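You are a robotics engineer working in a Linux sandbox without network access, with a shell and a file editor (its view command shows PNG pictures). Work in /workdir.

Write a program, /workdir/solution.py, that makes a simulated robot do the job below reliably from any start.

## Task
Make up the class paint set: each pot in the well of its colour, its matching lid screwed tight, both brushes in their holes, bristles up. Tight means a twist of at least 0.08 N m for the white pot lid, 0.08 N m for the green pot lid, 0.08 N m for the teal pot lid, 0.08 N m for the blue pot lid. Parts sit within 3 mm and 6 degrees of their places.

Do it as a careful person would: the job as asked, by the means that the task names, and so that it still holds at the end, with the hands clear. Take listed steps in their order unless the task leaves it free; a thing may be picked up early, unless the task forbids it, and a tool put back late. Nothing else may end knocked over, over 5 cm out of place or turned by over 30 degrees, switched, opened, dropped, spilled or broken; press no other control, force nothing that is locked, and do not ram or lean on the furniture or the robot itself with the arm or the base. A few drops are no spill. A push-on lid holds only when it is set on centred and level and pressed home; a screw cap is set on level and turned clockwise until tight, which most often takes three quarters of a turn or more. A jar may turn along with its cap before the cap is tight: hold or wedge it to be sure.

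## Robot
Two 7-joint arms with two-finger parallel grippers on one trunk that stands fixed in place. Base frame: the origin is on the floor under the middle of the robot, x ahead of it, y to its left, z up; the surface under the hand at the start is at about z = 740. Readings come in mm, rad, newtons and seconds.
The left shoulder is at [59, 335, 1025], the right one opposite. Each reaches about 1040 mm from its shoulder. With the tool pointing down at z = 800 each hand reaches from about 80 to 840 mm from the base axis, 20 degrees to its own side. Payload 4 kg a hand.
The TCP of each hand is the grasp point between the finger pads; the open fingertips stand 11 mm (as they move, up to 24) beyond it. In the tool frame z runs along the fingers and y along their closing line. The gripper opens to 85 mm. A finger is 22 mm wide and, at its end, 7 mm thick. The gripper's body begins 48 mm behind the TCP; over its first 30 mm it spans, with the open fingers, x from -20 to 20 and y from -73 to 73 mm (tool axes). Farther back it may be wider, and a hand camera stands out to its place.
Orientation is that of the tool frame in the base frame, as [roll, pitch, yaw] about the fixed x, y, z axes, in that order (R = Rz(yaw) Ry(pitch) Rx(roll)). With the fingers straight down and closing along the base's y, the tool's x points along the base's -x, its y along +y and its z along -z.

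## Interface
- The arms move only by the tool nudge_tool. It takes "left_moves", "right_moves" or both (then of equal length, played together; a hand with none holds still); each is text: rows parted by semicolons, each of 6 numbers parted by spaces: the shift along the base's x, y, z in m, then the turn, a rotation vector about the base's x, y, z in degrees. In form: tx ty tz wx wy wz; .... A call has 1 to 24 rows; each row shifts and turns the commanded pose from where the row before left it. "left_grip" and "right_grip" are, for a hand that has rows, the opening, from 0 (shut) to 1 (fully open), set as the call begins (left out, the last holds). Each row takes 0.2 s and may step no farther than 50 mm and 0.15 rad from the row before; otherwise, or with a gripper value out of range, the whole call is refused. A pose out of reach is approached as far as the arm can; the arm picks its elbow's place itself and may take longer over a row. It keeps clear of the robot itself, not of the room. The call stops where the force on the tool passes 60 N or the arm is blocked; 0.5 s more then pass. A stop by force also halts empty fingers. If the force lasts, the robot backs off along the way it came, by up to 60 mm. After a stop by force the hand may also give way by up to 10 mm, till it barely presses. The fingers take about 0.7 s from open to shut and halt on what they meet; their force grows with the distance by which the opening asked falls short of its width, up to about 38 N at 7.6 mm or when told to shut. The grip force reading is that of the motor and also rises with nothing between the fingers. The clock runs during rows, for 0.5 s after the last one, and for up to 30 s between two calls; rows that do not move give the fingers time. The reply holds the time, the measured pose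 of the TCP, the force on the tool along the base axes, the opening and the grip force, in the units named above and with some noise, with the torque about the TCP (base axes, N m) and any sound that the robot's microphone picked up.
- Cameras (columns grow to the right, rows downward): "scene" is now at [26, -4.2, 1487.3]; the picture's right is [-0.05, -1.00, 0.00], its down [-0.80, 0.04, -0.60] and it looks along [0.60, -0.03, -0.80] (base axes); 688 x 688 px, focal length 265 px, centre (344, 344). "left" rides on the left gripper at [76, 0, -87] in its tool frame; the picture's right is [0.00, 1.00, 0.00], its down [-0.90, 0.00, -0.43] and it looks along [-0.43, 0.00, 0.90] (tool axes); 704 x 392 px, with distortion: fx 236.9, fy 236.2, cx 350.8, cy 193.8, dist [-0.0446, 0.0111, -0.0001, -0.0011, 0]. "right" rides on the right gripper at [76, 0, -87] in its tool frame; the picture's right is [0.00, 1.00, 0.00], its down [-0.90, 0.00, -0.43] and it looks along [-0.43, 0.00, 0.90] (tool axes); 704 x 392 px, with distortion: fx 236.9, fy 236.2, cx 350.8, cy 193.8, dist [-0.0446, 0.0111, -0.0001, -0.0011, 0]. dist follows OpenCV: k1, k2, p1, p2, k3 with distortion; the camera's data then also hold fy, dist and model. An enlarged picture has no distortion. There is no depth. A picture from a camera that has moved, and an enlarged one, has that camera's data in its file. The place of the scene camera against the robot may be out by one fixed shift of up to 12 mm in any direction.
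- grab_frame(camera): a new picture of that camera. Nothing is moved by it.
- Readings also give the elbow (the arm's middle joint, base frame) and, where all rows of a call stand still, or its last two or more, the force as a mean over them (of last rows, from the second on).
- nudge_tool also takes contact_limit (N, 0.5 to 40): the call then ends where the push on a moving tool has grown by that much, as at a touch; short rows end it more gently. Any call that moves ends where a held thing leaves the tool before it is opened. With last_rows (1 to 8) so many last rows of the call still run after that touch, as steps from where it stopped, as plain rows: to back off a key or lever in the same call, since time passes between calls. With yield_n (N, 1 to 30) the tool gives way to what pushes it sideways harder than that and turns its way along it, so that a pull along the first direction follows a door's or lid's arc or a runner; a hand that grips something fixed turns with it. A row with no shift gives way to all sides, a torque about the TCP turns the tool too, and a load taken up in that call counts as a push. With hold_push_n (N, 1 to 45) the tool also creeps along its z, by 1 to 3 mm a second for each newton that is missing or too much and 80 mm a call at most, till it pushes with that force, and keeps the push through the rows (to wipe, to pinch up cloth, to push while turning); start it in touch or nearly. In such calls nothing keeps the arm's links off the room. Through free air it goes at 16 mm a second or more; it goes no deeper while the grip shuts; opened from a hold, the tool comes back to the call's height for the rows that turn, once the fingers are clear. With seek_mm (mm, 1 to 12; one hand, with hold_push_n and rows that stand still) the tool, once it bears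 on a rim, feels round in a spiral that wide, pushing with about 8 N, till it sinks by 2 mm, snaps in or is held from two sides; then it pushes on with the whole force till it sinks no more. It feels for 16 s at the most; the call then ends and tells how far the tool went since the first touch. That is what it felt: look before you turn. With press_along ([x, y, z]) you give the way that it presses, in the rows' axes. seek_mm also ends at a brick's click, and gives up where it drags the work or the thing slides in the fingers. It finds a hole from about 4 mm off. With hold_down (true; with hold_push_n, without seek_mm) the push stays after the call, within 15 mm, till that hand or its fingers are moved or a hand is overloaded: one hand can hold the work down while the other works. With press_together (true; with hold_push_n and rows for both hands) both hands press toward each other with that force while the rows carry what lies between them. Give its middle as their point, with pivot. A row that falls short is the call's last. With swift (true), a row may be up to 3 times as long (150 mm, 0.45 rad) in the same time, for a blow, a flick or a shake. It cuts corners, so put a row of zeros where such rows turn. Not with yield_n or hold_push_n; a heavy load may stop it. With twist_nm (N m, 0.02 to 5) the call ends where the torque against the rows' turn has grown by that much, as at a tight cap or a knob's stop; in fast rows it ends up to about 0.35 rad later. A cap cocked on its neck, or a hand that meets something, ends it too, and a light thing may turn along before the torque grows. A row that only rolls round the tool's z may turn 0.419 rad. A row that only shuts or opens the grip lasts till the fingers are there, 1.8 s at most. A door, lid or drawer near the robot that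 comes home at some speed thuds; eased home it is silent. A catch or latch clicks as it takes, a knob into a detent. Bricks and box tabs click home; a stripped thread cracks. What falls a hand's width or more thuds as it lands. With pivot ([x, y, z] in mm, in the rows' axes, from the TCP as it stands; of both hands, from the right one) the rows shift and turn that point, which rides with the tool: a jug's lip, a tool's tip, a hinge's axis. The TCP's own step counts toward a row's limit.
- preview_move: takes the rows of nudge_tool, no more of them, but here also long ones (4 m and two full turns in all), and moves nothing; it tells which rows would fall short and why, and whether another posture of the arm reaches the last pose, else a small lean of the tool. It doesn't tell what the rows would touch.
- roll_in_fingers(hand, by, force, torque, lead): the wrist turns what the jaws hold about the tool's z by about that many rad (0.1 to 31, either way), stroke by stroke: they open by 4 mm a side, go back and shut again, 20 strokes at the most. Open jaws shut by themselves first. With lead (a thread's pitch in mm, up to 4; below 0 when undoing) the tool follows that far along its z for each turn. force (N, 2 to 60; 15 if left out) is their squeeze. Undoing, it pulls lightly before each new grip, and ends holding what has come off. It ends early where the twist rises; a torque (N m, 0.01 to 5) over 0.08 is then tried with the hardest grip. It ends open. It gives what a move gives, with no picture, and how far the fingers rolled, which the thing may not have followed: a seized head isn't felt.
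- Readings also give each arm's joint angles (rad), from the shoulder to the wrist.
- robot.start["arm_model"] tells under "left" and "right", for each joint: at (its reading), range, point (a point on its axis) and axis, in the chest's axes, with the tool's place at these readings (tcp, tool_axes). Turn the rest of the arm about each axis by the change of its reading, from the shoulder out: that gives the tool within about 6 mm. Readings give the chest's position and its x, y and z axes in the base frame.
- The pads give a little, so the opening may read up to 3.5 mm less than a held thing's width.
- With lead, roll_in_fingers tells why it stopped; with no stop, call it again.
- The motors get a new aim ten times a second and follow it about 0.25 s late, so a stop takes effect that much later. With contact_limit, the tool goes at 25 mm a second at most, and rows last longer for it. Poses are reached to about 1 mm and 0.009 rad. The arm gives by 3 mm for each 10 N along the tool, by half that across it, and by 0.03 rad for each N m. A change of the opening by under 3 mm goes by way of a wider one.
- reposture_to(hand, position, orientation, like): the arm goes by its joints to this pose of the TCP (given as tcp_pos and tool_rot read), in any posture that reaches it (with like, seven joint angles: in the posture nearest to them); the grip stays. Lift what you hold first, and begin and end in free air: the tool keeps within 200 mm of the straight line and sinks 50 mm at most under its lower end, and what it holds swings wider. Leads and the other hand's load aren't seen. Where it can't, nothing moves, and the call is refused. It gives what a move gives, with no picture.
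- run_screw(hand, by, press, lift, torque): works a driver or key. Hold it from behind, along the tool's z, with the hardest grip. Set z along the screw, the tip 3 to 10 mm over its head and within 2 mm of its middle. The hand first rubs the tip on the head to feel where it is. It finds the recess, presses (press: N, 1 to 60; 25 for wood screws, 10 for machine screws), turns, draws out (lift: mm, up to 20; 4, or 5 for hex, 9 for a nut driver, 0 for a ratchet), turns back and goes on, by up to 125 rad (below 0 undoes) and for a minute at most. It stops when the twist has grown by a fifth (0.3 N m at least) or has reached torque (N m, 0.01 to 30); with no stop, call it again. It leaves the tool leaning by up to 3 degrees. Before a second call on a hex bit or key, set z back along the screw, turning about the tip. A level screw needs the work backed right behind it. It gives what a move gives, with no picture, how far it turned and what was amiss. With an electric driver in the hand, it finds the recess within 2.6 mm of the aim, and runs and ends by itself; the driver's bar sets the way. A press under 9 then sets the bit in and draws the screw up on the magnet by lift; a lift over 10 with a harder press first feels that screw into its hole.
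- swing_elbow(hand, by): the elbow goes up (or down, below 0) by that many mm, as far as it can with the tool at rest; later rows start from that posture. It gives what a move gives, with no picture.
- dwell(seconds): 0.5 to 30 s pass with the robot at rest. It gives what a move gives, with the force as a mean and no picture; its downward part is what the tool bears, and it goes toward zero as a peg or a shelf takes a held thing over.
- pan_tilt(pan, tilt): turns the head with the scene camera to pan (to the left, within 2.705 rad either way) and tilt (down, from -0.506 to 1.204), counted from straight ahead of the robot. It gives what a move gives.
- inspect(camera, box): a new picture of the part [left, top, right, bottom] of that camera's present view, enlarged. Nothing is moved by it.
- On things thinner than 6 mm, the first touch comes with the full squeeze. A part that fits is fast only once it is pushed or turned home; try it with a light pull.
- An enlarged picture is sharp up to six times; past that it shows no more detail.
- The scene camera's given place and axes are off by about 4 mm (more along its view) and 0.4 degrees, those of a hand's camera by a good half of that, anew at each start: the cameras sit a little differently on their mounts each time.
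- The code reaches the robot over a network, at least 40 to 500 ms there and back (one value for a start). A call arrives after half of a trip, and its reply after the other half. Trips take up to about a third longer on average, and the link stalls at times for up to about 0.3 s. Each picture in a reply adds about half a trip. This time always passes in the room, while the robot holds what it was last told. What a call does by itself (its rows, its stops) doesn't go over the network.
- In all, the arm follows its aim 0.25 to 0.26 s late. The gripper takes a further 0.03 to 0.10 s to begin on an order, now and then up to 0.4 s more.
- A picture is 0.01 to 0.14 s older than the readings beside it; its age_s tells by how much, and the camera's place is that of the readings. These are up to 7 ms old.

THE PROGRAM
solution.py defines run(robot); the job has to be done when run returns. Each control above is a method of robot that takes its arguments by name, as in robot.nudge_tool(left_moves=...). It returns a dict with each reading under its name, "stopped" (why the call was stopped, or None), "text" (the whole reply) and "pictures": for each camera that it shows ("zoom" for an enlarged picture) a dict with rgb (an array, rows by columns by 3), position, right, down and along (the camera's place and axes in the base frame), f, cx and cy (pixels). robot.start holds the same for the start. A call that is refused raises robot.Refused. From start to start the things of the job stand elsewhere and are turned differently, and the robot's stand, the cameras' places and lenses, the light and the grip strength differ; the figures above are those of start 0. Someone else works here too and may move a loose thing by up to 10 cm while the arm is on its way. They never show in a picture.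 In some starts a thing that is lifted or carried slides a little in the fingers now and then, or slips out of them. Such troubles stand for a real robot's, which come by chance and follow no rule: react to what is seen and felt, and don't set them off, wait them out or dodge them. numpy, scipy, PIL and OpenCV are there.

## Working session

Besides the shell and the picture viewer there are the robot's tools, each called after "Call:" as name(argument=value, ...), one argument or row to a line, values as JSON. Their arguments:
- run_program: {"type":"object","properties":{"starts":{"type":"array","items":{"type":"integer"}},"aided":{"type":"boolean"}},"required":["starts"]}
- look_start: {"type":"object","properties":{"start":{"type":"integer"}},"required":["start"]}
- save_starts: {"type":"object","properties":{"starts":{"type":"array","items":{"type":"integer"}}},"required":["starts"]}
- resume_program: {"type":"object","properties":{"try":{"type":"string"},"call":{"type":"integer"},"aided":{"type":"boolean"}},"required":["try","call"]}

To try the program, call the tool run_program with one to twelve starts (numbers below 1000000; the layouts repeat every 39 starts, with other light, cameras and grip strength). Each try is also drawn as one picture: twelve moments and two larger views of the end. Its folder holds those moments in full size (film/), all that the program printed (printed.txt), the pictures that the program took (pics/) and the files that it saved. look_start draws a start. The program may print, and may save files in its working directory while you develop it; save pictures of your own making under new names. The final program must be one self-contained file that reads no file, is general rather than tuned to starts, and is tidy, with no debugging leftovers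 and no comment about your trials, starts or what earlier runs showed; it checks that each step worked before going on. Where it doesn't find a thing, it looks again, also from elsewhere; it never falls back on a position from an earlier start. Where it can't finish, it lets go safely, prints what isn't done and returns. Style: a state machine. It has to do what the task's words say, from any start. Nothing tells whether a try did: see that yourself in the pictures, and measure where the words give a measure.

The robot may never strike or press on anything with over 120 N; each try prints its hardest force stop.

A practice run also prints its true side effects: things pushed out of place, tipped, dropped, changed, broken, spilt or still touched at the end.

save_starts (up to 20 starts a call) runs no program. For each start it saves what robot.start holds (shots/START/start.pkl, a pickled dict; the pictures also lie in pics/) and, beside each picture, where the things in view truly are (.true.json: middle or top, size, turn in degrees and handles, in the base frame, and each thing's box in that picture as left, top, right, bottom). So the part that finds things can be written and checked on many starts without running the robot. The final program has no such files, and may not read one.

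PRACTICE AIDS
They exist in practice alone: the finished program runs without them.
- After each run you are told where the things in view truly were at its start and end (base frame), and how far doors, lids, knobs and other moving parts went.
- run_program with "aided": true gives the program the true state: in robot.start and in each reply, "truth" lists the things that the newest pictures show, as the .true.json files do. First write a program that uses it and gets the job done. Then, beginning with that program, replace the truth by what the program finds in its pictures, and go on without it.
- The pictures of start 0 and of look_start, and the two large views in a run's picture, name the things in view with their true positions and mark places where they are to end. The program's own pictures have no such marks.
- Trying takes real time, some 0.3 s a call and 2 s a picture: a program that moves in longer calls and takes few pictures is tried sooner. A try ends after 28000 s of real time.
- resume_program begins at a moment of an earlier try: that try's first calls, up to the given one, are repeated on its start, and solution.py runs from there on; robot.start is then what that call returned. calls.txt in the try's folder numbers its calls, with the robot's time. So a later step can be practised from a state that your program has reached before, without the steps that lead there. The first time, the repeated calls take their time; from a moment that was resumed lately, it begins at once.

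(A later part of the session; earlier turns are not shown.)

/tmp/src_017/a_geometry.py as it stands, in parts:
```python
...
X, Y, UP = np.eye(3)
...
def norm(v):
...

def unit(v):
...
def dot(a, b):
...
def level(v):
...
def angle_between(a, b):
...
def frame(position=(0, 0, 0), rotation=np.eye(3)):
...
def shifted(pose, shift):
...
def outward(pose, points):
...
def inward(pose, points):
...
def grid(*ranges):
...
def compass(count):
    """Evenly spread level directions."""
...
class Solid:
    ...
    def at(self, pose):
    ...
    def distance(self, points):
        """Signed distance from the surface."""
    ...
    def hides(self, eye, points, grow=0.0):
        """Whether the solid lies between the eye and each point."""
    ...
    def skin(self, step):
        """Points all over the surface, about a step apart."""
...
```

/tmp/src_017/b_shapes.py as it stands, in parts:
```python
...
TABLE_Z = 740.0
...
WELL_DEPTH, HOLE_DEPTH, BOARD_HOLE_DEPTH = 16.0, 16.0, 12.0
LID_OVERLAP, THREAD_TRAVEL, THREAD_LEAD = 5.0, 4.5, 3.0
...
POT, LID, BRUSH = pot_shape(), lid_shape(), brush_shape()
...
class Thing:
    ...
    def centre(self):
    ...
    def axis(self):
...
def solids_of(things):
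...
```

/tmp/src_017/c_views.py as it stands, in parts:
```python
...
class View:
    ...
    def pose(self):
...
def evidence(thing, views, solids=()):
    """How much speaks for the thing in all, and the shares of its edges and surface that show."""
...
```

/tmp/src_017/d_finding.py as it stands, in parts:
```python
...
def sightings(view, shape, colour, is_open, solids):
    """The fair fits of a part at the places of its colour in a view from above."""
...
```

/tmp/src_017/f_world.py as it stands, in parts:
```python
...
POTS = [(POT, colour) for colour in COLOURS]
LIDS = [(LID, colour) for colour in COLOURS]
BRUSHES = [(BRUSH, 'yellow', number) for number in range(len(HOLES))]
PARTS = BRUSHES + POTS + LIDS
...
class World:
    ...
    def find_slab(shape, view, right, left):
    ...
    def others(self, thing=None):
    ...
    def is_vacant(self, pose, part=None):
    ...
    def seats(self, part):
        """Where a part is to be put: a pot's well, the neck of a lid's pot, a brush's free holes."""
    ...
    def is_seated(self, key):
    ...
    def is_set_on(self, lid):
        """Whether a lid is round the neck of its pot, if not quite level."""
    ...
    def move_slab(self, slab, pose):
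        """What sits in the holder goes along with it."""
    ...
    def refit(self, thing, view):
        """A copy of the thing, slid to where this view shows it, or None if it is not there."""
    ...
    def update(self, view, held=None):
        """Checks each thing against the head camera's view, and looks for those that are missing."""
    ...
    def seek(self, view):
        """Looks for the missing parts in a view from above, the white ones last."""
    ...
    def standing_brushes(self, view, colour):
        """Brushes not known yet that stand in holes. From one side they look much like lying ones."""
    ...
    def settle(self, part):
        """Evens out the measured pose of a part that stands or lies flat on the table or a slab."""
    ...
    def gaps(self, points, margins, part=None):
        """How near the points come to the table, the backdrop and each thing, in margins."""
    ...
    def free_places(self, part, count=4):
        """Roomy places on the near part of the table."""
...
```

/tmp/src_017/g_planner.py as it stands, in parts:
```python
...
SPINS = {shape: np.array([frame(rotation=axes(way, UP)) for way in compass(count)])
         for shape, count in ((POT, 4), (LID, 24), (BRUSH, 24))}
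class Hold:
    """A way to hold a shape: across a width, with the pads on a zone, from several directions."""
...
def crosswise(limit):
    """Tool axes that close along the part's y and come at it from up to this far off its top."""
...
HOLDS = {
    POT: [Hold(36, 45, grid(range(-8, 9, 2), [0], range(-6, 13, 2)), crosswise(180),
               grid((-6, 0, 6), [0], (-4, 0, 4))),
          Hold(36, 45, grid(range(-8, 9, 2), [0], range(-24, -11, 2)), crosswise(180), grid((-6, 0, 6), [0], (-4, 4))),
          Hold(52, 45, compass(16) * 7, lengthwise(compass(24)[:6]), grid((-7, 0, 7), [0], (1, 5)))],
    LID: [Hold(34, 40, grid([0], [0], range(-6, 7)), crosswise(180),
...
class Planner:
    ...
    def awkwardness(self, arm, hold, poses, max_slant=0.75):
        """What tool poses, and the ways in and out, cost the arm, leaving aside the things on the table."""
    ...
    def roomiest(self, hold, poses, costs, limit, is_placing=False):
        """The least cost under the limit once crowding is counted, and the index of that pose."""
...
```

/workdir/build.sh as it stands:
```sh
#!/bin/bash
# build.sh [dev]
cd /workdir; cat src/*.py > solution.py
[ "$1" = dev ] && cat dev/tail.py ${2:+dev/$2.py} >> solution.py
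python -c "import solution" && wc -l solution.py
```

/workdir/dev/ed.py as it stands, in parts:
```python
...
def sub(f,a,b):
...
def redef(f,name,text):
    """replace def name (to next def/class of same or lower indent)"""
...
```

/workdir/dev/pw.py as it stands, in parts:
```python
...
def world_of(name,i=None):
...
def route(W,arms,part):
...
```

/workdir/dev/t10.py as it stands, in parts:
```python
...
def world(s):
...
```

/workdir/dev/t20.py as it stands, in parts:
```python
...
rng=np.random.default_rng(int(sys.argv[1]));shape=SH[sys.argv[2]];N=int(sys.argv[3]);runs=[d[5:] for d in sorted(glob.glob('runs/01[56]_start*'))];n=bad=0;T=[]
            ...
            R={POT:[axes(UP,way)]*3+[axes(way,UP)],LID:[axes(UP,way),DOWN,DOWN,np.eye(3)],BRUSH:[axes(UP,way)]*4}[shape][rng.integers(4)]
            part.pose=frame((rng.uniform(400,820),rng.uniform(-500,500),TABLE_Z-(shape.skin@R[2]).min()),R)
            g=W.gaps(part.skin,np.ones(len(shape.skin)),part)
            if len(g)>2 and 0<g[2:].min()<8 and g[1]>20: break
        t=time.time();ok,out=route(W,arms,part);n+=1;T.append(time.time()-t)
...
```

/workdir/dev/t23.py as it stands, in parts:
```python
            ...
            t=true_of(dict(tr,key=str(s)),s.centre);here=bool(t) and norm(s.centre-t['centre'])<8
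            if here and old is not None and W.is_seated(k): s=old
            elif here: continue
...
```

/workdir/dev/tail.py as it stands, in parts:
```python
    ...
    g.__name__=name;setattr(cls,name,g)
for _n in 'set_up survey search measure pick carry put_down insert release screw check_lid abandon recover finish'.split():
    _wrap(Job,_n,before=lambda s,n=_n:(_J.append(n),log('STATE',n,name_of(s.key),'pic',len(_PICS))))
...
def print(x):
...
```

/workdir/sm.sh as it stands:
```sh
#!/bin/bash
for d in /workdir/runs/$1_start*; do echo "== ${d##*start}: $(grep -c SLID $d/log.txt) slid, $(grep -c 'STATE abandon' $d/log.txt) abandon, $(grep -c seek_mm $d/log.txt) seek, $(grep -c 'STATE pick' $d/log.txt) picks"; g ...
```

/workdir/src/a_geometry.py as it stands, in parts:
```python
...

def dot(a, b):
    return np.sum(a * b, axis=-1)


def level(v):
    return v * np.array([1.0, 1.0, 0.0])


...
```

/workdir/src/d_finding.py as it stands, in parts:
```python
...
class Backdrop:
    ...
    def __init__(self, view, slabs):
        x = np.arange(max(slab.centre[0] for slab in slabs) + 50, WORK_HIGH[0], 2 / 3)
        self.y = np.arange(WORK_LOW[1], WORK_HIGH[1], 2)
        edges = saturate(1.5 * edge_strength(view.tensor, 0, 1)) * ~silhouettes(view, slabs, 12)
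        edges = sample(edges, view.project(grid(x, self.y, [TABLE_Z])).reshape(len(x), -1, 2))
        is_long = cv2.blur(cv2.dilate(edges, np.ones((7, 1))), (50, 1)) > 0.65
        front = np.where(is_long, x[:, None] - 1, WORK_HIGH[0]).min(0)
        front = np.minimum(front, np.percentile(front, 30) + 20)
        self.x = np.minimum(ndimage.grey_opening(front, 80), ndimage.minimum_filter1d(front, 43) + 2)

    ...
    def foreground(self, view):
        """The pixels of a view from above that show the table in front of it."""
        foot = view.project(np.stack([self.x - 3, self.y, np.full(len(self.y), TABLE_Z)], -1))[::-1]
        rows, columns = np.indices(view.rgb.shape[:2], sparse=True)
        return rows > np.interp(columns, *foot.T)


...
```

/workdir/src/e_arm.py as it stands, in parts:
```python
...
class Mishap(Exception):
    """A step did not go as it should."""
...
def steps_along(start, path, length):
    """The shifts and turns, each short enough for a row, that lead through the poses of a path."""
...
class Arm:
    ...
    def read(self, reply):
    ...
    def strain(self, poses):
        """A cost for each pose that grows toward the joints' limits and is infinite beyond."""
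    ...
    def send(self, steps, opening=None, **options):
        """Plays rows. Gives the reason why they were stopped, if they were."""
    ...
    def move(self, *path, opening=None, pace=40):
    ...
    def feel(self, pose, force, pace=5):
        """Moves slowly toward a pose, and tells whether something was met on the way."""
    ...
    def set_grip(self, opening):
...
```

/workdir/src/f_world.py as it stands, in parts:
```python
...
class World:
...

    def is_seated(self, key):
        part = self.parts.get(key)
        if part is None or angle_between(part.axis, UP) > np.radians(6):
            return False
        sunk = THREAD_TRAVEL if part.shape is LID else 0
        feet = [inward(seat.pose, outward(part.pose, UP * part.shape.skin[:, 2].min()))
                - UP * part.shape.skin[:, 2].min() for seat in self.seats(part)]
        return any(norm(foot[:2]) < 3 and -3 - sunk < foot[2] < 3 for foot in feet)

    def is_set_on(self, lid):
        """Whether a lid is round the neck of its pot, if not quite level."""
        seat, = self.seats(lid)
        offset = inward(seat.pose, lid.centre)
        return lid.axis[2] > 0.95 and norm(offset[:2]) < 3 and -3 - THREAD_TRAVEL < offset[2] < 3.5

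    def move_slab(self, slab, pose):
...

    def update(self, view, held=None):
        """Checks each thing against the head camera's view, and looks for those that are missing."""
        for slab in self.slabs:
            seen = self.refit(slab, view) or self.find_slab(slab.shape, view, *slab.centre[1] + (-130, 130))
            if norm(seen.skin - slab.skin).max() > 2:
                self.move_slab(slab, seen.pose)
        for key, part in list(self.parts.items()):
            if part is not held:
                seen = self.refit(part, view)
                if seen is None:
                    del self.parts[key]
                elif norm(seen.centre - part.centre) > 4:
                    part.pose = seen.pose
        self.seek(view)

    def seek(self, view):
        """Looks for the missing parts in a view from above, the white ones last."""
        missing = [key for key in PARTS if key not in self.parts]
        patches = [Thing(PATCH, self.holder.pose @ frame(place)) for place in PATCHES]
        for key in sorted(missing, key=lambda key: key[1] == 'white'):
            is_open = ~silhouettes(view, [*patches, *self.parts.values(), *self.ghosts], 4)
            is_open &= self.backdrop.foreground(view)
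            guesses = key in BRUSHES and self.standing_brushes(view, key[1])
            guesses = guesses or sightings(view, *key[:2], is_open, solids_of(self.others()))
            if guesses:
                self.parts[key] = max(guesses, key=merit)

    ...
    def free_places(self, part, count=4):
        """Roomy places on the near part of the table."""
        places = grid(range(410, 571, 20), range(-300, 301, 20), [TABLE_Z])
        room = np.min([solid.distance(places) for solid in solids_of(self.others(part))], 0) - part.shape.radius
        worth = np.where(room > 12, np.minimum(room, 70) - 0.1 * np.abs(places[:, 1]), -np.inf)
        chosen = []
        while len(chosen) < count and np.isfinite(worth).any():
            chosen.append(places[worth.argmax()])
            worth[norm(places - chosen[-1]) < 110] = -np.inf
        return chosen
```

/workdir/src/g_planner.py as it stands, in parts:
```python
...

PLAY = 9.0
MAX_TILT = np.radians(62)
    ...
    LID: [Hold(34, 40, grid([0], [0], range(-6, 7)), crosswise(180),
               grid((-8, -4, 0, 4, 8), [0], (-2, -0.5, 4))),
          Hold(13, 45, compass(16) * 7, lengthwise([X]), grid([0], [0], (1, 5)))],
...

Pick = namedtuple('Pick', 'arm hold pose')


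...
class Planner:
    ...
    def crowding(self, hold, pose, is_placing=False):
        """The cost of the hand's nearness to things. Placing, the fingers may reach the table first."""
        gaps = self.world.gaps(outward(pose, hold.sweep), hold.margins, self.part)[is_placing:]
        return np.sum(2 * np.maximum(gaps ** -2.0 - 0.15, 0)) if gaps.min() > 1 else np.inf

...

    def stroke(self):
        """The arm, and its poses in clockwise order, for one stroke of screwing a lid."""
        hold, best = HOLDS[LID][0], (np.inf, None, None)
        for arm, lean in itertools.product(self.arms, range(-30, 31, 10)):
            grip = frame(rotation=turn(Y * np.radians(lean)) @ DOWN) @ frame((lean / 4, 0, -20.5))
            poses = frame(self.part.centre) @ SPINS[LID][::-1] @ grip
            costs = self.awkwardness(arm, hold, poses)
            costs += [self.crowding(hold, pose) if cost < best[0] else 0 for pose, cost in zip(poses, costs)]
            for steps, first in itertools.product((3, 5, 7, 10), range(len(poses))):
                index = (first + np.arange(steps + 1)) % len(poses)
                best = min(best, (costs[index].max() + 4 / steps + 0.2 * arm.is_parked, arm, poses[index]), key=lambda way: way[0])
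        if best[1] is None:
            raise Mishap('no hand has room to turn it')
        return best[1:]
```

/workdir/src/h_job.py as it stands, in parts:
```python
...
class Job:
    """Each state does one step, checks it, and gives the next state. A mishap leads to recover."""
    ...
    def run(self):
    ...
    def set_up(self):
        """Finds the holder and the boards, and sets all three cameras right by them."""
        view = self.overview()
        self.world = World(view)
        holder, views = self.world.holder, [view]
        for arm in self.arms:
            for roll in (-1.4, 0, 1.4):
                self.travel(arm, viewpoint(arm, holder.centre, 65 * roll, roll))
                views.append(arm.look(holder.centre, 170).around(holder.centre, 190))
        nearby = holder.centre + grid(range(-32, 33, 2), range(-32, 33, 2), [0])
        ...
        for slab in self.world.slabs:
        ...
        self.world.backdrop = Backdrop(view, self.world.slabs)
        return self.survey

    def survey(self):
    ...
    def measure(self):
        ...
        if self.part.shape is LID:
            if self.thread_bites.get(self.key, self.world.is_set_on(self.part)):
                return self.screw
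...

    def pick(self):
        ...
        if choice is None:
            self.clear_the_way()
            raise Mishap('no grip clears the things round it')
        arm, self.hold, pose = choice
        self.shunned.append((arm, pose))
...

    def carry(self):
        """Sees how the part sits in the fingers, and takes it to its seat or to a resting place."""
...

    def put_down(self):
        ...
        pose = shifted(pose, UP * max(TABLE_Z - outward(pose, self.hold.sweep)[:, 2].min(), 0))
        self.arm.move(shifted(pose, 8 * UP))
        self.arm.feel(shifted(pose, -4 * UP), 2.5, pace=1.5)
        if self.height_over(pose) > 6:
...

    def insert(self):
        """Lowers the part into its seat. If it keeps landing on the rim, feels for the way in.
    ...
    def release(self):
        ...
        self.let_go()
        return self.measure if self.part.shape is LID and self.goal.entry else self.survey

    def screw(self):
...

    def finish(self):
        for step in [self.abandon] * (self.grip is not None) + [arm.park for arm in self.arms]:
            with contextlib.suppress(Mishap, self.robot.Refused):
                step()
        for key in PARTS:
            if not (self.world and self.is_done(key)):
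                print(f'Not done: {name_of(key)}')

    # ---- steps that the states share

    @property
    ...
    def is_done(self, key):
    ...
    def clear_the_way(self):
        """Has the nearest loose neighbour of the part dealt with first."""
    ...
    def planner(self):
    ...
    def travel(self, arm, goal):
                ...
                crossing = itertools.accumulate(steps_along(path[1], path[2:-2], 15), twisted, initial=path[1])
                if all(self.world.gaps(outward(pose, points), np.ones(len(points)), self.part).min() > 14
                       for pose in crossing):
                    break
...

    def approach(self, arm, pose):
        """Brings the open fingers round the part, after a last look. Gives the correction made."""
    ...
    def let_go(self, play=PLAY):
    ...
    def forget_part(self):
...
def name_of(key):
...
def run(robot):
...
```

```bash
cd /workdir && python - <<'E'
import sys
sys.path.insert(0,'dev')
from ed import *
redef('f','is_seated','''    def is_seated(self, key):
        part = self.parts.get(key)
        if part is None or angle_between(part.axis, UP) > np.radians(6):
            return False
        if part.shape is LID:
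            return self.is_set_on(part)
        foot = UP * part.shape.skin[:, 2].min()
        offsets = [outward(part.pose, foot) - outward(seat.pose, foot) for seat in self.seats(part)]
        return any(norm(offset[:2]) < 3 and abs(offset[2]) < 3 for offset in offsets)
''')
redef('f','is_set_on','''    def is_set_on(self, lid):
        """Whether a lid is round the neck of its pot. Nothing else bears it at this height."""
        seat, = self.seats(lid)
        offset = inward(seat.pose, lid.centre)
        return lid.axis[2] > 0.95 and norm(offset[:2]) < 12 and -3 - THREAD_TRAVEL < offset[2] < 3.5
''')
redef('f','update','''    def update(self, view, held=None):
        """Checks each thing against the head camera's view, and looks for those that are missing.

        A lid that is on its neck vouches for the pot that it hides.
        """
        for slab in self.slabs:
            seen = self.refit(slab, view) or self.find_slab(slab.shape, view, *slab.centre[1] + (-130, 130))
            if norm(seen.skin - slab.skin).max() > 2:
                self.move_slab(slab, seen.pose)
        for key in LIDS + POTS + BRUSHES:
            part = self.parts.get(key, held)
            if part is held or (key in POTS and self.is_seated(key) and self.is_seated((LID, part.colour))):
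                continue
            seen = self.refit(part, view)
            if seen is None:
                del self.parts[key]
            elif norm(seen.centre - part.centre) > 4:
                part.pose = seen.pose
        self.seek(view)
''')
sub('f','''            guesses = key in BRUSHES and self.standing_brushes(view, key[1])
            guesses = guesses or sightings(view, *key[:2], is_open, solids_of(self.others()))
''','''            guesses = self.in_seats(view, *key[:2]) or sightings(view, *key[:2], is_open, solids_of(self.others()))
''')
redef('f','standing_brushes','''    def in_seats(self, view, shape, colour):
        """The clear fits of a part in its seats or, for a brush, in the holes of the lid board."""
        part = Thing(shape, None, colour)
        poses = [seat.pose for seat in self.seats(part)]
        poses += [self.slabs[2].pose @ frame(hole * (side, side, 1) + UP * (75 - BOARD_HOLE_DEPTH))
                  for hole in BOARD_HOLES for side in (-1, 1) if shape is BRUSH]
        fits = [self.refit(part.at(pose), view) for pose in poses if self.is_vacant(pose)]
        return [fit for fit in fits if fit and fit.evidence.edges > 0.6 and fit.evidence.surface > 0.6]
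''')
sub('h','''        return self.measure if self.part.shape is LID and self.goal.entry else self.survey
''','''        return self.survey
''')
sub('h','''        self.arm.move(shifted(pose, 8 * UP))
''','')
E
./build.sh dev; ./sm.sh 017 | sed -n '/== 32/,/== 37/p'; grep -n "measured.*lid" runs/017_start32/log.txt | head -20; tail -3 runs/017_start32/printed.txt
```

```text
1773 solution.py
== 32: 1 slid, 0 abandon, 1 seek, 29 picks
 1 measure, white lid: it is not where it seemed to be
 1 pick, white lid: it has moved
 18 pick, white lid: no grip clears the things round it
== 37: 0 slid, 0 abandon, 0 seek, 11 picks
198: 346.7  measured white lid [ 700.51 -343.84  756.08] [ 0.73 -0.06  0.68]
215: 376.5  measured teal lid [ 679.38 -463.8   756.68] [ 0.38 -0.6   0.71]
240: 428.5  measured teal lid [593.53 -89.35 804.66] [-0.02 -0.04  1.  ]
268: 491.1  measured teal lid [593.27 -89.01 800.15] [-0.03 -0.03  1.  ]
276: 506.6  measured green lid [ 522.03 -314.44  764.54] [-0. -0.  1.]
304: 539.3  measured green lid [527.25 -81.68 805.31] [ 0.02 -0.    1.  ]
333: 605.2  measured green lid [527.45 -81.35 800.29] [-0.01 -0.02  1.  ]
341: 619.6  measured blue lid [ 591.95 -489.72  746.46] [-0. -0.  1.]
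365: 651.3  measured blue lid [659.05 -96.34 805.61] [ 0.   -0.02  1.  ]
408: 732.7  measured blue lid [658.49 -96.81 800.35] [-0.01 -0.03  1.  ]
416: 748.1  measured white lid [ 752.44 -421.13  746.61] [-0.04  0.02  1.  ]
454: 810.8  measured white lid [ 752.15 -421.14  745.89] [0.   0.03 1.  ]
465: 829.0  measured white lid [ 752.71 -421.07  746.6 ] [-0.09 -0.01  1.  ]
476: 846.7  measured white lid [ 752.54 -421.23  745.84] [0.01 0.03 1.  ]
487: 864.4  measured white lid [ 752.41 -421.09  746.15] [-0.03 -0.02  1.  ]
498: 882.4  measured white lid [ 752.49 -421.04  746.15] [-0.09 -0.01  1.  ]
509: 900.0  measured white lid [ 752.4  -421.12  746.32] [-0.03  0.03  1.  ]
520: 917.5  measured white lid [ 752.58 -421.15  746.11] [-0.06  0.01  1.  ]
531: 934.6  measured white lid [ 752.58 -421.12  746.01] [-0.07 -0.01  1.  ]
542: 952.1  measured white lid [ 752.37 -420.97  746.14] [-0.    0.03  1.  ]
Not done: white lid
```

View /workdir/runs/017_start32/film.png

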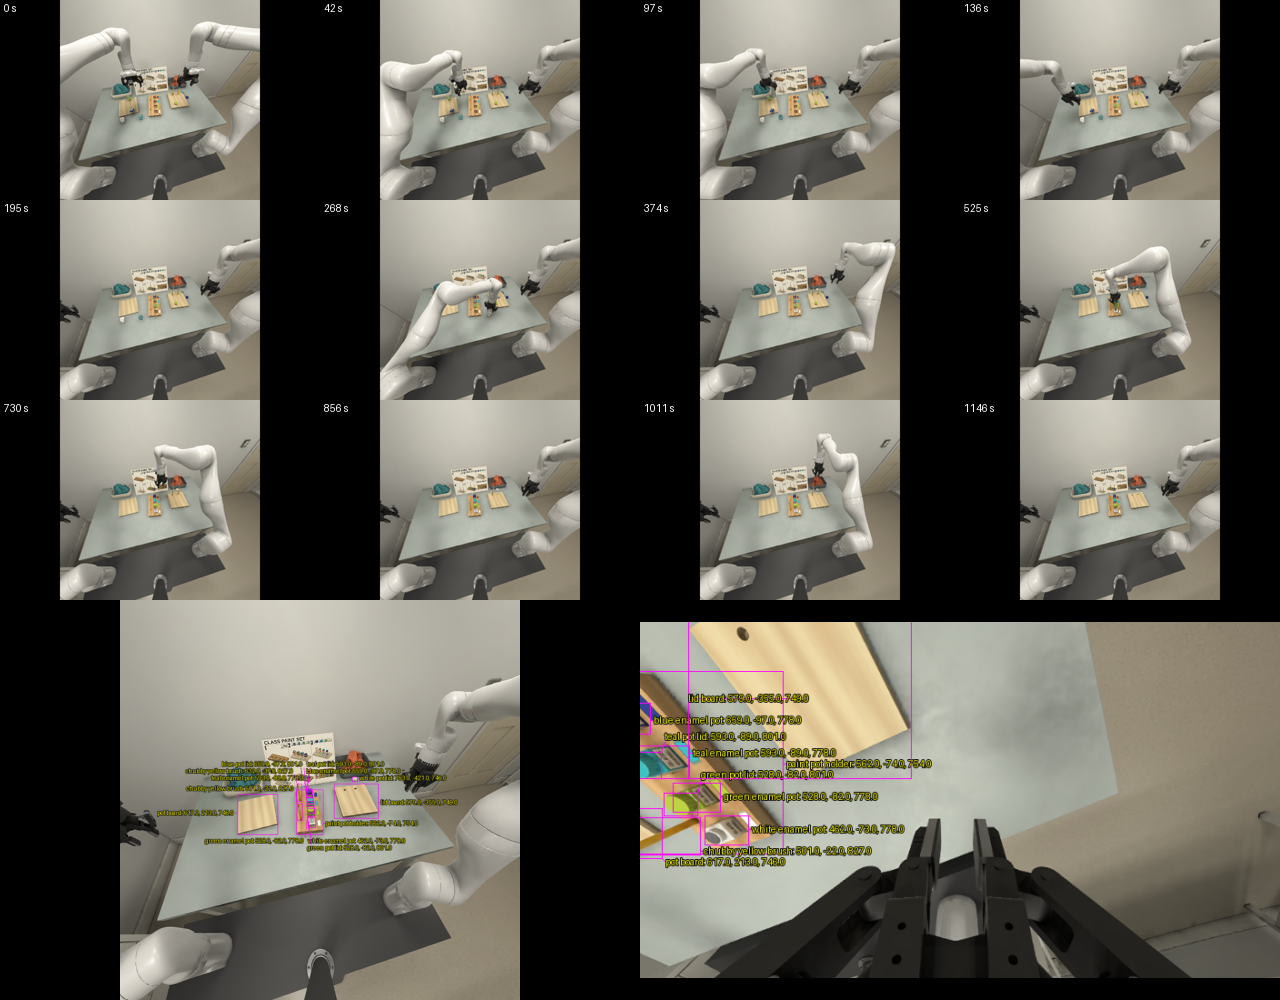

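```bash
cd /workdir && cat > dev/t24.py <<'E'
exec(open('dev/pw.py').read())
r,W,arms=world_of('017_start32');i=[k for k,p in enumerate(r.P) if p['t']>812][0];r,W,arms=world_of('017_start32',i)
part=W.parts[(LID,'white')];W.settle(part);print(part.centre,part.axis,W.backdrop.x[::30].round())
hold=HOLDS[LID][0];arm=arms[1];out=[]
for gi,(g,ls) in enumerate(zip(hold.grips,hold.looseness)):
  for off,l in zip(hold.offsets,ls):
    poses=part.pose@SPINS[LID]@g@off
    if abs(gi-18)>4: continue
    st=arm.strain(poses)
    for p,s in zip(poses,st):
        gp=W.gaps(outward(p,hold.sweep),hold.margins,part);out.append((gp.min(),(gi-18)*10,*off[[0,2],3],l,s,*gp[:2],*p[:2,0]))
out=np.array(sorted(out,reverse=True));print(out[:8]);print(out[np.isfinite(out).all(1)][:8])
print(route(W,arms,part))
for n in ('016_start8','016_start12','017_start50','017_start47','017_start26'):
    r,W,arms=world_of(n);print(W.backdrop.x[::30].round())
E
python dev/t24.py
```

```text
[ 752.15 -421.14  746.5 ] [0. 0. 1.] [786. 786. 768. 766. 766. 766. 762. 759. 758. 760. 761. 762. 762. 764. 770. 770. 768. 767. 770. 786. 786. 786. 786.]
[[  1.33 -10.     8.    -2.      inf    inf   1.33   2.03  -0.98  -0.09]
 [  0.84 -20.     0.    -2.     0.87    inf   1.02   0.84  -0.94  -0.08]
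 [  0.19 -10.     8.    -0.5    1.18    inf   0.19   1.91  -0.98  -0.09]
 [  0.17 -10.     4.    -2.     0.95    inf   1.86   0.17  -0.98  -0.09]
 [  0.05 -10.     4.    -0.5    0.77    inf   0.72   0.05  -0.98  -0.09]
 [ -0.03 -20.     4.    -2.     0.95    inf  -0.03   3.37  -0.94  -0.08]
 [ -0.03 -20.     4.    -2.     0.95    inf  -0.03   1.23  -0.93   0.16]
 [ -0.06 -20.     0.    -0.5    0.69    inf  -0.06   0.45  -0.94  -0.08]]
[[ -0.23  30.     0.    -2.     0.88   0.18  -0.23   1.35   0.86   0.08]
 [ -0.23 -30.     0.    -2.     0.88   0.44  -0.23   1.35  -0.86  -0.08]
 [ -0.26  40.     4.    -2.     0.97   0.14   0.65  -0.26   0.76   0.07]
 [ -0.26 -40.    -4.    -2.     0.97   0.56   0.65  -0.26  -0.76  -0.07]
 [ -0.39  30.     0.    -2.     0.88   0.2   -0.23  -0.39   0.85  -0.15]
 [ -1.    40.     4.    -0.5    0.75   0.14  -0.23  -1.     0.76   0.07]
 [ -1.   -40.    -4.    -0.5    0.75   0.56  -0.23  -1.    -0.76  -0.07]
 [ -1.23  30.     0.    -0.5    0.68   0.18  -1.23   0.77   0.86   0.08]]
(False, ['NOGRIP'])
[795. 795. 795. 795. 795. 772. 770. 770. 772. 775. 775. 772. 772. 772. 772. 771. 771. 766. 766. 766. 768. 795. 795.]
[790. 790. 790. 790. 790. 767. 766. 767. 768. 768. 768. 769. 771. 772. 772. 773. 773. 768. 766. 766. 768. 790. 790.]
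[842. 842. 842. 842. 842. 818. 818. 818. 818. 817. 817. 819. 822. 826. 829. 830. 830. 824. 822. 820. 820. 842. 842.]
[795. 795. 795. 795. 795. 772. 770. 769. 771. 775. 775. 775. 775. 775. 775. 774. 774. 770. 767. 767. 769. 795. 795.]
[837. 837. 837. 837. 819. 817. 818. 818. 818. 811. 807. 801. 795. 791. 787. 787. 820. 820. 819. 819. 837. 837. 837.]
```

```bash
cd /workdir && sed -i 's/if len(g)>2 and 0<g\[2:\].min()<8 and g\[1\]>20: break/if (len(g)>2 and 0<g[2:].min()<8 and g[1]>20) if len(sys.argv)<5 else (-1<g[1]<4 and np.r_[g[2:],9].min()>0): break/; s/rng.uniform(400,820)/rng.uniform(400,840)/' dev/t20.py && python - <<'E'
import sys
sys.path.insert(0,'dev')
from ed import *
sub('d','x[:, None] - 1, WORK','x[:, None] + 2, WORK')
sub('d','self.x - 3, self.y','self.x - 6, self.y')
sub('g','if gaps.min() > 1 else','if gaps.min() > 0.6 else')
sub('g','grid((-8, -4, 0, 4, 8), [0], (-2, -0.5, 4))','grid(range(-8, 9, 2), [0], (-3, -1.8, -0.5, 4))')
E
./build.sh dev; python dev/t24.py | grep -A0 "^(" ; (timeout 560 python dev/t20.py 1 lid 16 > /tmp/a.txt & timeout 560 python dev/t20.py 1 lid 12 back > /tmp/b.txt; wait); cat /tmp/a.txt /tmp/b.txt | cut -c1-200
```

```text
1773 solution.py
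(True, ['r0 c3.3 t0 30>30'])
Still running in the background as job /tmp/bash_jobs.1000/d060bbcc2df6 (pid 10161).
```

```bash
cd /workdir && cat /tmp/bash_jobs.1000/d060bbcc2df6/stdout /tmp/bash_jobs.1000/d060bbcc2df6/stderr; cat > dev/t25.py <<'E'
exec(open('dev/pw.py').read())
import cProfile,pstats
r,W,arms=world_of('017_start32');i=[k for k,p in enumerate(r.P) if p['t']>812][0];r,W,arms=world_of('017_start32',i)
part=W.parts[(LID,'white')];W.settle(part)
print(len(HOLDS[LID][0].sweep))
cProfile.run('print(route(W,arms,part))','/tmp/prof');pstats.Stats('/tmp/prof').sort_stats('cumtime').print_stats(12)
E
python dev/t25.py | cut -c1-130 | grep -v "^$"
```

```text
1773 solution.py
(True, ['r0 c3.3 t0 30>30'])
016_start17 [432. 159. 757.] [ 0.76 -0.65  0.  ] [  0. 309.   1.] NOGRIP
016_start11 [ 781. -245.  757.] [0.96 0.28 0.  ] [ 0. 27.  2. 31. 49.] NOGRIP
lid 2 of 48 4.280192047357559 26.617589950561523
3778
(True, ['r0 c3.3 t0 30>30'])
Tue Dec 22 22:18:42 2026    /tmp/prof
         1221208 function calls in 8.689 seconds
   Ordered by: cumulative time
   List reduced from 150 to 12 due to restriction <12>
   ncalls  tottime  percall  cumtime  percall filename:lineno(function)
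        1    0.000    0.000    8.689    8.689 {built-in method builtins.exec}
        1    0.000    0.000    8.689    8.689 <string>:1(<module>)
        1    0.000    0.000    8.689    8.689 <string>:15(route)
        1    0.010    0.010    8.511    8.511 src/g_planner.py:119(picking)
      330    0.028    0.000    8.506    0.026 src/g_planner.py:104(roomiest)
     4136    0.020    0.000    8.465    0.002 src/g_planner.py:99(crowding)
     4136    1.428    0.000    8.190    0.002 src/f_world.py:130(gaps)
    71130    0.103    0.000    4.723    0.000 src/a_geometry.py:23(norm)
   161503    4.246    0.000    4.246    0.000 {method 'reduce' of 'numpy.ufunc' objects}
    12606    0.023    0.000    1.728    0.000 {built-in method builtins.min}
    20258    0.390    0.000    1.705    0.000 src/f_world.py:136(<genexpr>)
```

```bash
cd /workdir && python - <<'E'
import sys
sys.path.insert(0,'dev')
from ed import *
redef('a','norm','''def dot(a, b):
    return np.einsum('...i,...i', a, b)


def NORM(v):
    return np.sqrt(dot(v, v))
''')
sub('a','''def dot(a, b):
    return np.sum(a * b, axis=-1)


''','')
sub('a','NORM','norm')
sub('dev/t20.py',"            g=W.gaps(","            if len(sys.argv)>4: part.pose=shifted(part.pose,X*(W.backdrop.distance(part.skin).min()-rng.uniform(0,3)))\n            g=W.gaps(")
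E
./build.sh dev; python dev/t25.py | grep "seconds"; (timeout 500 python -u dev/t20.py 1 pot 10 back > /tmp/a.txt & timeout 500 python -u dev/t20.py 1 lid 10 back > /tmp/b.txt; wait); cat /tmp/a.txt /tmp/b.txt | cut -c1-200
```

```text
1773 solution.py
         1221600 function calls in 6.351 seconds
015_start20 [ 739. -384.  758.] [0.87 0.48 0.  ] [ 0.  2.  9. 12.] NOGRIP
016_start6 [ 813. -460.  766.] [0. 0. 1.] [0. 2.] NOGRIP
016_start18 [ 862. -238.  758.] [0.32 0.95 0.  ] [ 0.  1. 35. 62. 71.] NOGRIP
016_start8 [ 755. -108.  758.] [ 0.41 -0.91  0.  ] [ 0.  1. 16. 76.] NOGRIP
016_start24 [ 743. -425.  758.] [-0.43  0.9   0.  ] [0. 3. 8.] NOGRIP
015_start7 [ 796. -341.  758.] [0.26 0.97 0.  ] [ 0.  3. 40. 63.] NOGRIP
pot 6 of 30 0.5288804451624552 0.9323935508728027
015_start20 [755. -97. 757.] [-0.52  0.85  0.  ] [0. 1.] NOGRIP
015_start20 [ 759. -223.  757.] [0.9  0.43 0.  ] [ 0.  0. 28. 54.] NOGRIP
015_start34 [ 756. -308.  757.] [ 0.85 -0.52  0.  ] [ 0.  2.  7. 32.] NOGRIP
016_start9 [ 760. -104.  757.] [-0.6  0.8  0. ] [0. 0.] NOGRIP
016_start16 [ 804. -390.  746.] [ 0.  0. -1.] [ 0.  1. 18. 41.] NOGRIP
016_start24 [ 761. -205.  757.] [-0.92 -0.39  0.  ] [ 0.  2. 10. 56.] NOGRIP
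015_start7 [ 802. -312.  746.] [0. 0. 1.] [ 0.  1. 54.] NOGRIP
lid 7 of 30 3.2925312916437783 10.980603456497192
```

```bash
cd /workdir && python - <<'E'
import sys
sys.path.insert(0,'dev')
from ed import *
sub('f','worth = np.where(room > 12, ','worth = np.where(room >= min(12, room.max()), ')
sub('g','''
Pick = namedtuple''','''FINGERTIPS = Hold(0, 40, np.zeros((1, 3)), crosswise(40), [])

Pick = namedtuple''')
sub('g','''    def stroke(self):''','''    def dragging(self):
        """The arm, its pose with the fingertips on top of the part, and a shift toward open ground."""
        part, best = self.part, (np.inf, None, None)
        top = np.r_[part.centre[:2], part.skin[norm(level(part.skin - part.centre)) < 10, 2].max()]
        poses = frame(top) @ SPINS[LID][:, None] @ FINGERTIPS.grips
        for arm in self.arms:
            cost, index = self.roomiest(FINGERTIPS, poses, self.awkwardness(arm, FINGERTIPS, poses), best[0])
            best = (cost, arm, poses[index]) if cost < best[0] else best
        if best[1] is None:
            raise Mishap('no hand has room to touch it')
        homeward = unit(self.world.free_places(part)[0] - part.centre)

        def worth(way):
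            return 8 * way @ homeward + sum(min(self.world.gaps(part.skin + way * length, 1, part)[1:].min(), 30)
                                            for length in (DRAG / 3, DRAG))

        return *best[1:], DRAG * max(compass(24), key=worth)

    def stroke(self):''')
sub('g','PLAY = 9.0','PLAY, DRAG = 9.0, 35.0')
redef('f','gaps','''    def gaps(self, points, margins, part):
        """How near the points come to the table, the backdrop and each other thing, in margins."""
        margins = np.broadcast_to(margins, len(points))
        gaps = [((points[:, 2] - TABLE_Z) / margins).min(), (self.backdrop.distance(points) / margins).min()]
        for thing in self.others(part):
            near = norm(points - thing.centre) < thing.shape.radius + 20
            if near.any():
                gaps.append(min((solid.distance(points[near]) / margins[near]).min() for solid in thing.solids))
        return np.array(gaps)
''')
sub('h','''self.world.gaps(outward(pose, points), np.ones(len(points)), self.part).min() > 14
                       for pose in crossing):''','''self.world.gaps(outward(pose, points), 1, self.part).min() > 14 for pose in crossing):''')
sub('h','''            self.clear_the_way()
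            raise Mishap('no grip clears the things round it')
''','''            return self.make_room
''')
redef('h','clear_the_way','')
sub('h','''    def carry(self):''','''    def make_room(self):
        """No grip clears the things round the part. A loose neighbour goes first, or else the part is dragged."""
        gaps = {key: norm(level(other.centre - self.part.centre)) for key, other in self.world.parts.items()
                if key != self.key and not self.world.is_seated(key)}
        self.in_the_way = {key for key, gap in gaps.items() if gap == min(130, *gaps.values())}
        return self.survey if self.in_the_way and self.tries[self.key] % 3 else self.drag

    def drag(self):
        """Draws the part a little way into the open, with the shut fingertips pressing lightly on its top."""
        if self.part.shape is BRUSH and self.part.axis[2] > 0.7:
            raise Mishap('no grip clears the things round it')
        arm, pose, shift = self.planner().dragging()
        self.hold = FINGERTIPS
        self.shunned.append((arm, pose))
        pose = self.approach(arm, shifted(pose, 18 * UP)) @ pose
        arm.set_grip(0)
        if not arm.feel(shifted(pose, -10 * UP), 2.5, pace=2):
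            raise Mishap('the fingertips do not meet it')
        arm.send(steps_along(arm.aim, [shifted(arm.aim, shift)], 3), hold_push_n=4, press_along=[0, 0, -1])
        arm.move(shifted(arm.pose, 20 * UP), pace=9)
        self.forget_part()
        self.let_go()
        return self.survey

    def carry(self):''')
redef('h','finish','''    def finish(self):
        """Sets down what is still held, takes the hands clear and tells what is not done."""
        steps = [self.arm.park, self.abandon] if self.grip is not None else []
        for step in steps + [arm.park for arm in self.arms]:
            with contextlib.suppress(Mishap, self.robot.Refused):
                step()
        for key in PARTS:
            if not (self.world and self.is_done(key)):
                print(f'Not done: {name_of(key)}')
''')
sub('dev/tail.py','measure pick carry','measure pick make_room drag carry')
E
cat > dev/x3.py <<'E'
# force one drag for each part before its first pick
_pick=Job.pick;_dr=set()
def pick(s):
    if s.key not in _dr and s.part.shape is not BRUSH: _dr.add(s.key);return s.drag
    return _pick(s)
Job.pick=pick
E
./build.sh dev x3; grep -n "STATE measure white lid" -B2 runs/017_start32/log.txt | cut -c1-80 | head -12
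```

```text
1817 solution.py
182- 318.0   PREVIEW right hand would fall short row 3, 4, 5, 6 (row 3: joint 4 
183- 325.2   #216 r repos  [ 399.6 -500.1  999.8] F [ 0.1 -0.3  0.1] Mz 0.0 op 4
184: 325.2 STATE measure white lid pic 69
--
193- 338.6   #230 l repos  [399.8 499.7 999.6] F [-0.1  0.6  0.1] Mz -0.01 op 44
194- 338.6  found white lid [ 711.01 -344.26  756.9 ] [0.42 0.91 0.01] [17.95  0
195: 338.6 STATE measure white lid pic 75
--
411- 738.9   #478 r nudge  [ 399.4 -499.9 1000. ] F [ 0.1  0.2 -0.4] Mz 0.03 op 
412- 740.1   #479 r repos  [ 399.6 -499.8 1000. ] F [ 0.4  0.2 -0.3] Mz 0.0 op 4
413: 740.1 STATE measure white lid pic 133
--
```

Call:
run_program(
  starts=[32,53],
  aided=true,
)

```text
start 32: the program ran to its end; ended at 1202 s after 809 calls; force stops 0; side effects: none; picture: runs/022_start32/film.png
truly, at the start (base frame, mm): paint pot holder middle [563.0, -75.0, 754.0], turned -7.0 degrees; white enamel pot middle [447.0, 260.0, 758.0], turned -79.0 degrees; green enamel pot middle [712.0, 202.0, 778.0], turned -149.0 degrees; teal enamel pot middle [440.0, 86.0, 766.0], turned -105.0 degrees; blue enamel pot middle [521.0, 163.0, 778.0], turned -110.0 degrees; chubby yellow brush middle [657.0, -390.0, 821.0], turned -94.0 degrees; chubby yellow brush middle [661.0, -320.0, 821.0], turned -94.0 degrees; white pot lid middle [701.0, -344.0, 756.0], turned -23.0 degrees; green pot lid middle [522.0, -314.0, 764.0], turned -100.0 degrees; teal pot lid middle [680.0, -464.0, 756.0], turned -138.0 degrees; blue pot lid middle [592.0, -490.0, 746.0], turned -161.0 degrees; pot board middle [617.0, 213.0, 746.0], turned -86.0 degrees; lid board middle [579.0, -355.0, 749.0], turned -94.0 degrees; leaflet middle [861.0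, -90.0, 873.0], turned -91.0 degrees
truly, at the end (base frame, mm): paint pot holder middle [563.0, -75.0, 754.0], turned -7.0 degrees; white enamel pot middle [463.0, -75.0, 778.0], turned 81.0 degrees; green enamel pot middle [529.0, -83.0, 778.0], turned 171.0 degrees; teal enamel pot middle [594.0, -90.0, 778.0], turned 172.0 degrees; blue enamel pot middle [660.0, -98.0, 778.0], turned 171.0 degrees; chubby yellow brush middle [634.0, -39.0, 827.0], turned -64.0 degrees; chubby yellow brush middle [502.0, -24.0, 827.0], turned -57.0 degrees; white pot lid middle [463.0, -75.0, 801.0], turned -47.0 degrees; green pot lid middle [529.0, -83.0, 801.0], turned 104.0 degrees; teal pot lid middle [594.0, -90.0, 801.0], turned 43.0 degrees; blue pot lid middle [660.0, -98.0, 801.0], turned 124.0 degrees; lid board middle [569.0, -329.0, 749.0], turned -96.0 degrees; pot board middle [617.0, 213.0, 746.0], turned -86.0 degrees; orange t-shirt middle [867.0, -458.0, 781.0], its own corners (two of the hem, then the upper outer ends) [[849.0, -490.0, 745.0], [856.0, -430.0, 746.0], [838.0, -362.0, 745.0], [902.0, -522.0, 745.0]], the middle of its top edge [860.0, -425.0, 802.0], 16% lying open

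start 53: the program ran to its end; ended at 1768 s after 945 calls; force stops 0; side effects: none; picture: runs/022_start53/film.png
truly, at the start (base frame, mm): paint pot holder middle [578.0, -24.0, 754.0], turned 172.0 degrees; white enamel pot middle [478.0, 349.0, 772.0], turned 129.0 degrees; green enamel pot middle [685.0, 158.0, 766.0], turned 171.0 degrees; teal enamel pot middle [456.0, 311.0, 758.0], turned -126.0 degrees; blue enamel pot middle [564.0, 404.0, 778.0], turned 36.0 degrees; chubby yellow brush middle [657.0, -329.0, 821.0], turned -98.0 degrees; chubby yellow brush middle [666.0, -260.0, 821.0], turned -98.0 degrees; white pot lid middle [485.0, -418.0, 746.0], turned 90.0 degrees; green pot lid middle [623.0, -150.0, 746.0], turned 70.0 degrees; teal pot lid middle [517.0, -237.0, 764.0], turned 146.0 degrees; blue pot lid middle [613.0, 111.0, 746.0], turned -33.0 degrees; pot board middle [608.0, 305.0, 746.0], turned -90.0 degrees; lid board middle [582.0, -289.0, 749.0], turned -98.0 degrees
truly, at the end (base frame, mm): paint pot holder middle [576.0, -26.0, 754.0], turned 172.0 degrees; white enamel pot middle [676.0, -28.0, 778.0], turned -10.0 degrees; green enamel pot middle [610.0, -19.0, 778.0], turned 171.0 degrees; teal enamel pot middle [545.0, -9.0, 778.0], turned 170.0 degrees; blue enamel pot middle [480.0, 0.0, 778.0], turned 81.0 degrees; chubby yellow brush middle [505.0, -60.0, 827.0], turned -56.0 degrees; chubby yellow brush middle [634.0, -79.0, 827.0], turned -80.0 degrees; white pot lid middle [676.0, -28.0, 801.0], turned 170.0 degrees; green pot lid middle [610.0, -19.0, 801.0], turned 108.0 degrees; teal pot lid middle [545.0, -9.0, 801.0], turned -23.0 degrees; blue pot lid middle [480.0, 0.0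, 801.0], turned 138.0 degrees; lid board middle [582.0, -289.0, 749.0], turned -98.0 degrees; pot board middle [608.0, 305.0, 746.0], turned -90.0 degrees
```

```bash
cd /workdir && ./sm.sh 022; for s in 32 53; do grep -E "STATE drag|measured|hold_push_n': 4|slab moved|PRINT" runs/022_start$s/log.txt | grep -v " 80[0-9]\.[0-9 ]*\] \[" | sed -E "s/ +/ /g; s/nudge \{.*\}//; s/Mz.* q \[[^]]*\]//" | grep -A2 -B1 "STATE drag" | grep -v "STATE\|^--" | cut -c1-120; done
```

```text
== 32: 1 slid, 0 abandon, 0 seek, 12 picks
== 53: 3 slid, 0 abandon, 1 seek, 17 picks
 1 pick, green pot: it has moved
 1 pick, teal pot: the arm cannot get there
 1 pick, white pot: the held thing left the tool
 93.8 measured green pot [711.55 201.96 778.51] [-0.01 0. 1. ]
 108.3 #56 l  [693.9 171.1 827.8] F [0.5 0.9 2.6]  
 129.4 measured green pot [695.59 173. 777.8 ] [-0. -0. 1.]
 171.2 measured blue pot [520.65 163.6 778.02] [0.02 0.02 1. ]
 185.3 #112 l  [513. 128.9 827.5] F [-0.1 1.5 5.8]  
 205.4 measured blue pot [512.33 131.01 777.77] [ 0.04 -0.01 1. ]
 254.9 measured teal pot [439.49 86.51 766.27] [0.03 0.01 1. ]
 269.4 #173 l  [415.6 111.1 815.9] F [ 0.8 -0.5 5. ]  
 291.8 measured teal pot [417.03 110.04 766.08] [-0. -0.01 1. ]
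 342.5 measured white pot [446.48 260.83 757.78] [-0.98 -0.2 0. ]
 357.2 #234 l  [436.7 227. 800. ] F [0.7 1. 2.3]  
 378.1 measured white pot [437.1 229.26 758.2 ] [-0.98 -0.2 0.01]
 473.4 measured white lid [ 700.64 -343.75 756.11] [ 0.73 -0.03 0.68]
 489.9 #325 r  [ 730.9 -326.1 774.3] F [0.1 0.5 1.7]  
 509.6 measured white lid [ 701.73 -343.54 755.43] [ 0.7 -0.03 0.71]
 632.7 measured teal lid [ 679.31 -463.48 756.26] [ 0.34 -0.57 0.75]
 646.4 #425 r  [ 698.2 -493.6 796.6] F [ 0.2 -0.9 2.4]  
 663.9 measured teal lid [ 697.19 -468.86 758.06] [ 0.59 -0.81 0. ]
 749.9 measured green lid [ 522.06 -314.34 764.31] [-0. -0. 1.]
 766.1 #513 r  [ 513.4 -282.5 781.8] F [ 0.7 -2.6 2.9]  
 776.7 slab moved wood lid board [-9.7 26.4 0. 0. 0. -2.4]
 898.3 measured blue lid [ 592. -489.31 746.32] [0.01 0. 1. ]
 912.0 #611 r  [ 558.2 -480.3 776.9] F [0.9 0.1 3. ]  
 929.7 measured blue lid [ 569.11 -483.35 746.75] [-0. -0.01 1. ]
 107.9 measured blue pot [563.52 404.19 778.1 ] [-0.01 -0. 1. ]
 125.3 #56 l  [545.5 373.8 827.8] F [-0.1 0.4 3.7]  
 148.6 measured blue pot [545.44 374.07 777.95] [0. 0. 1.]
 200.3 measured white pot [476.54 348.99 773.06] [-0.31 0.03 0.95]
 217.9 #112 l  [452.2 375.1 822.4] F [0.3 0.9 1. ]  
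 242.0 measured green pot [684.36 158.15 766.29] [0.01 0.02 1. ]
 259.5 #136 l  [675. 124.8 815.9] F [0.5 0.8 4.8]  
 287.6 measured green pot [675.13 126.5 767.02] [ 0.01 -0.01 1. ]
 465.9 measured teal pot [454.87 311.2 757.32] [-0.81 0.59 0.02]
 483.4 #265 l  [427.2 292.8 799.8] F [1.2 0.9 3.4]  
 509.6 measured teal pot [427.1 293.85 757.8 ] [-0.81 0.59 0.01]
 737.8 measured teal lid [ 516.73 -237.06 763.94] [0.01 0. 1. ]
 754.5 #423 r  [ 507.6 -203. 794.9] F [ 0.2 -0.4 4. ]  
 778.8 measured teal lid [ 510.93 -214.77 763.86] [0. 0.01 1. ]
 928.7 measured white lid [ 485.08 -417.23 745.94] [ 0. -0. -1.]
 946.6 #526 r  [ 453.4 -426.5 766.6] F [1.2 0.4 4.9]  
 970.4 measured blue lid [612.45 111.13 745.67] [-0.01 -0.01 1. ]
 987.5 #550 l  [580.2 119.7 776.9] F [ 0.8 -0.7 4.5]  
1013.4 measured blue lid [592.99 117.15 746.05] [-0.02 -0.02 1. ]
1303.7 measured green lid [ 622.84 -149.96 745.81] [ 0. -0. -1.]
1321.6 #719 r  [ 589.5 -140.3 766.6] F [ 0.8 -0.3 4.5]  
1346.4 measured green lid [ 588.19 -139.36 746.59] [ 0.01 0.01 -1. ]
```

```bash
cd /workdir && python - <<'E'
import sys
sys.path.insert(0,'dev')
from ed import *
sub('h','''        """Draws the part a little way into the open, with the shut fingertips pressing lightly on its top."""
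        if self.part.shape is BRUSH and self.part.axis[2] > 0.7:
            raise Mishap('no grip clears the things round it')
''','''        """Draws the part a little way into the open, with the shut fingertips pressing lightly on its top."""
        if self.part.skin[:, 2].min() > TABLE_Z + 4:
            raise Mishap('no grip clears the things round it, and what it rests on would be dragged along')
''')
E
./build.sh dev; rm -rf /tmp/src_023; cp -r src /tmp/src_023
```

```text
1811 solution.py
```

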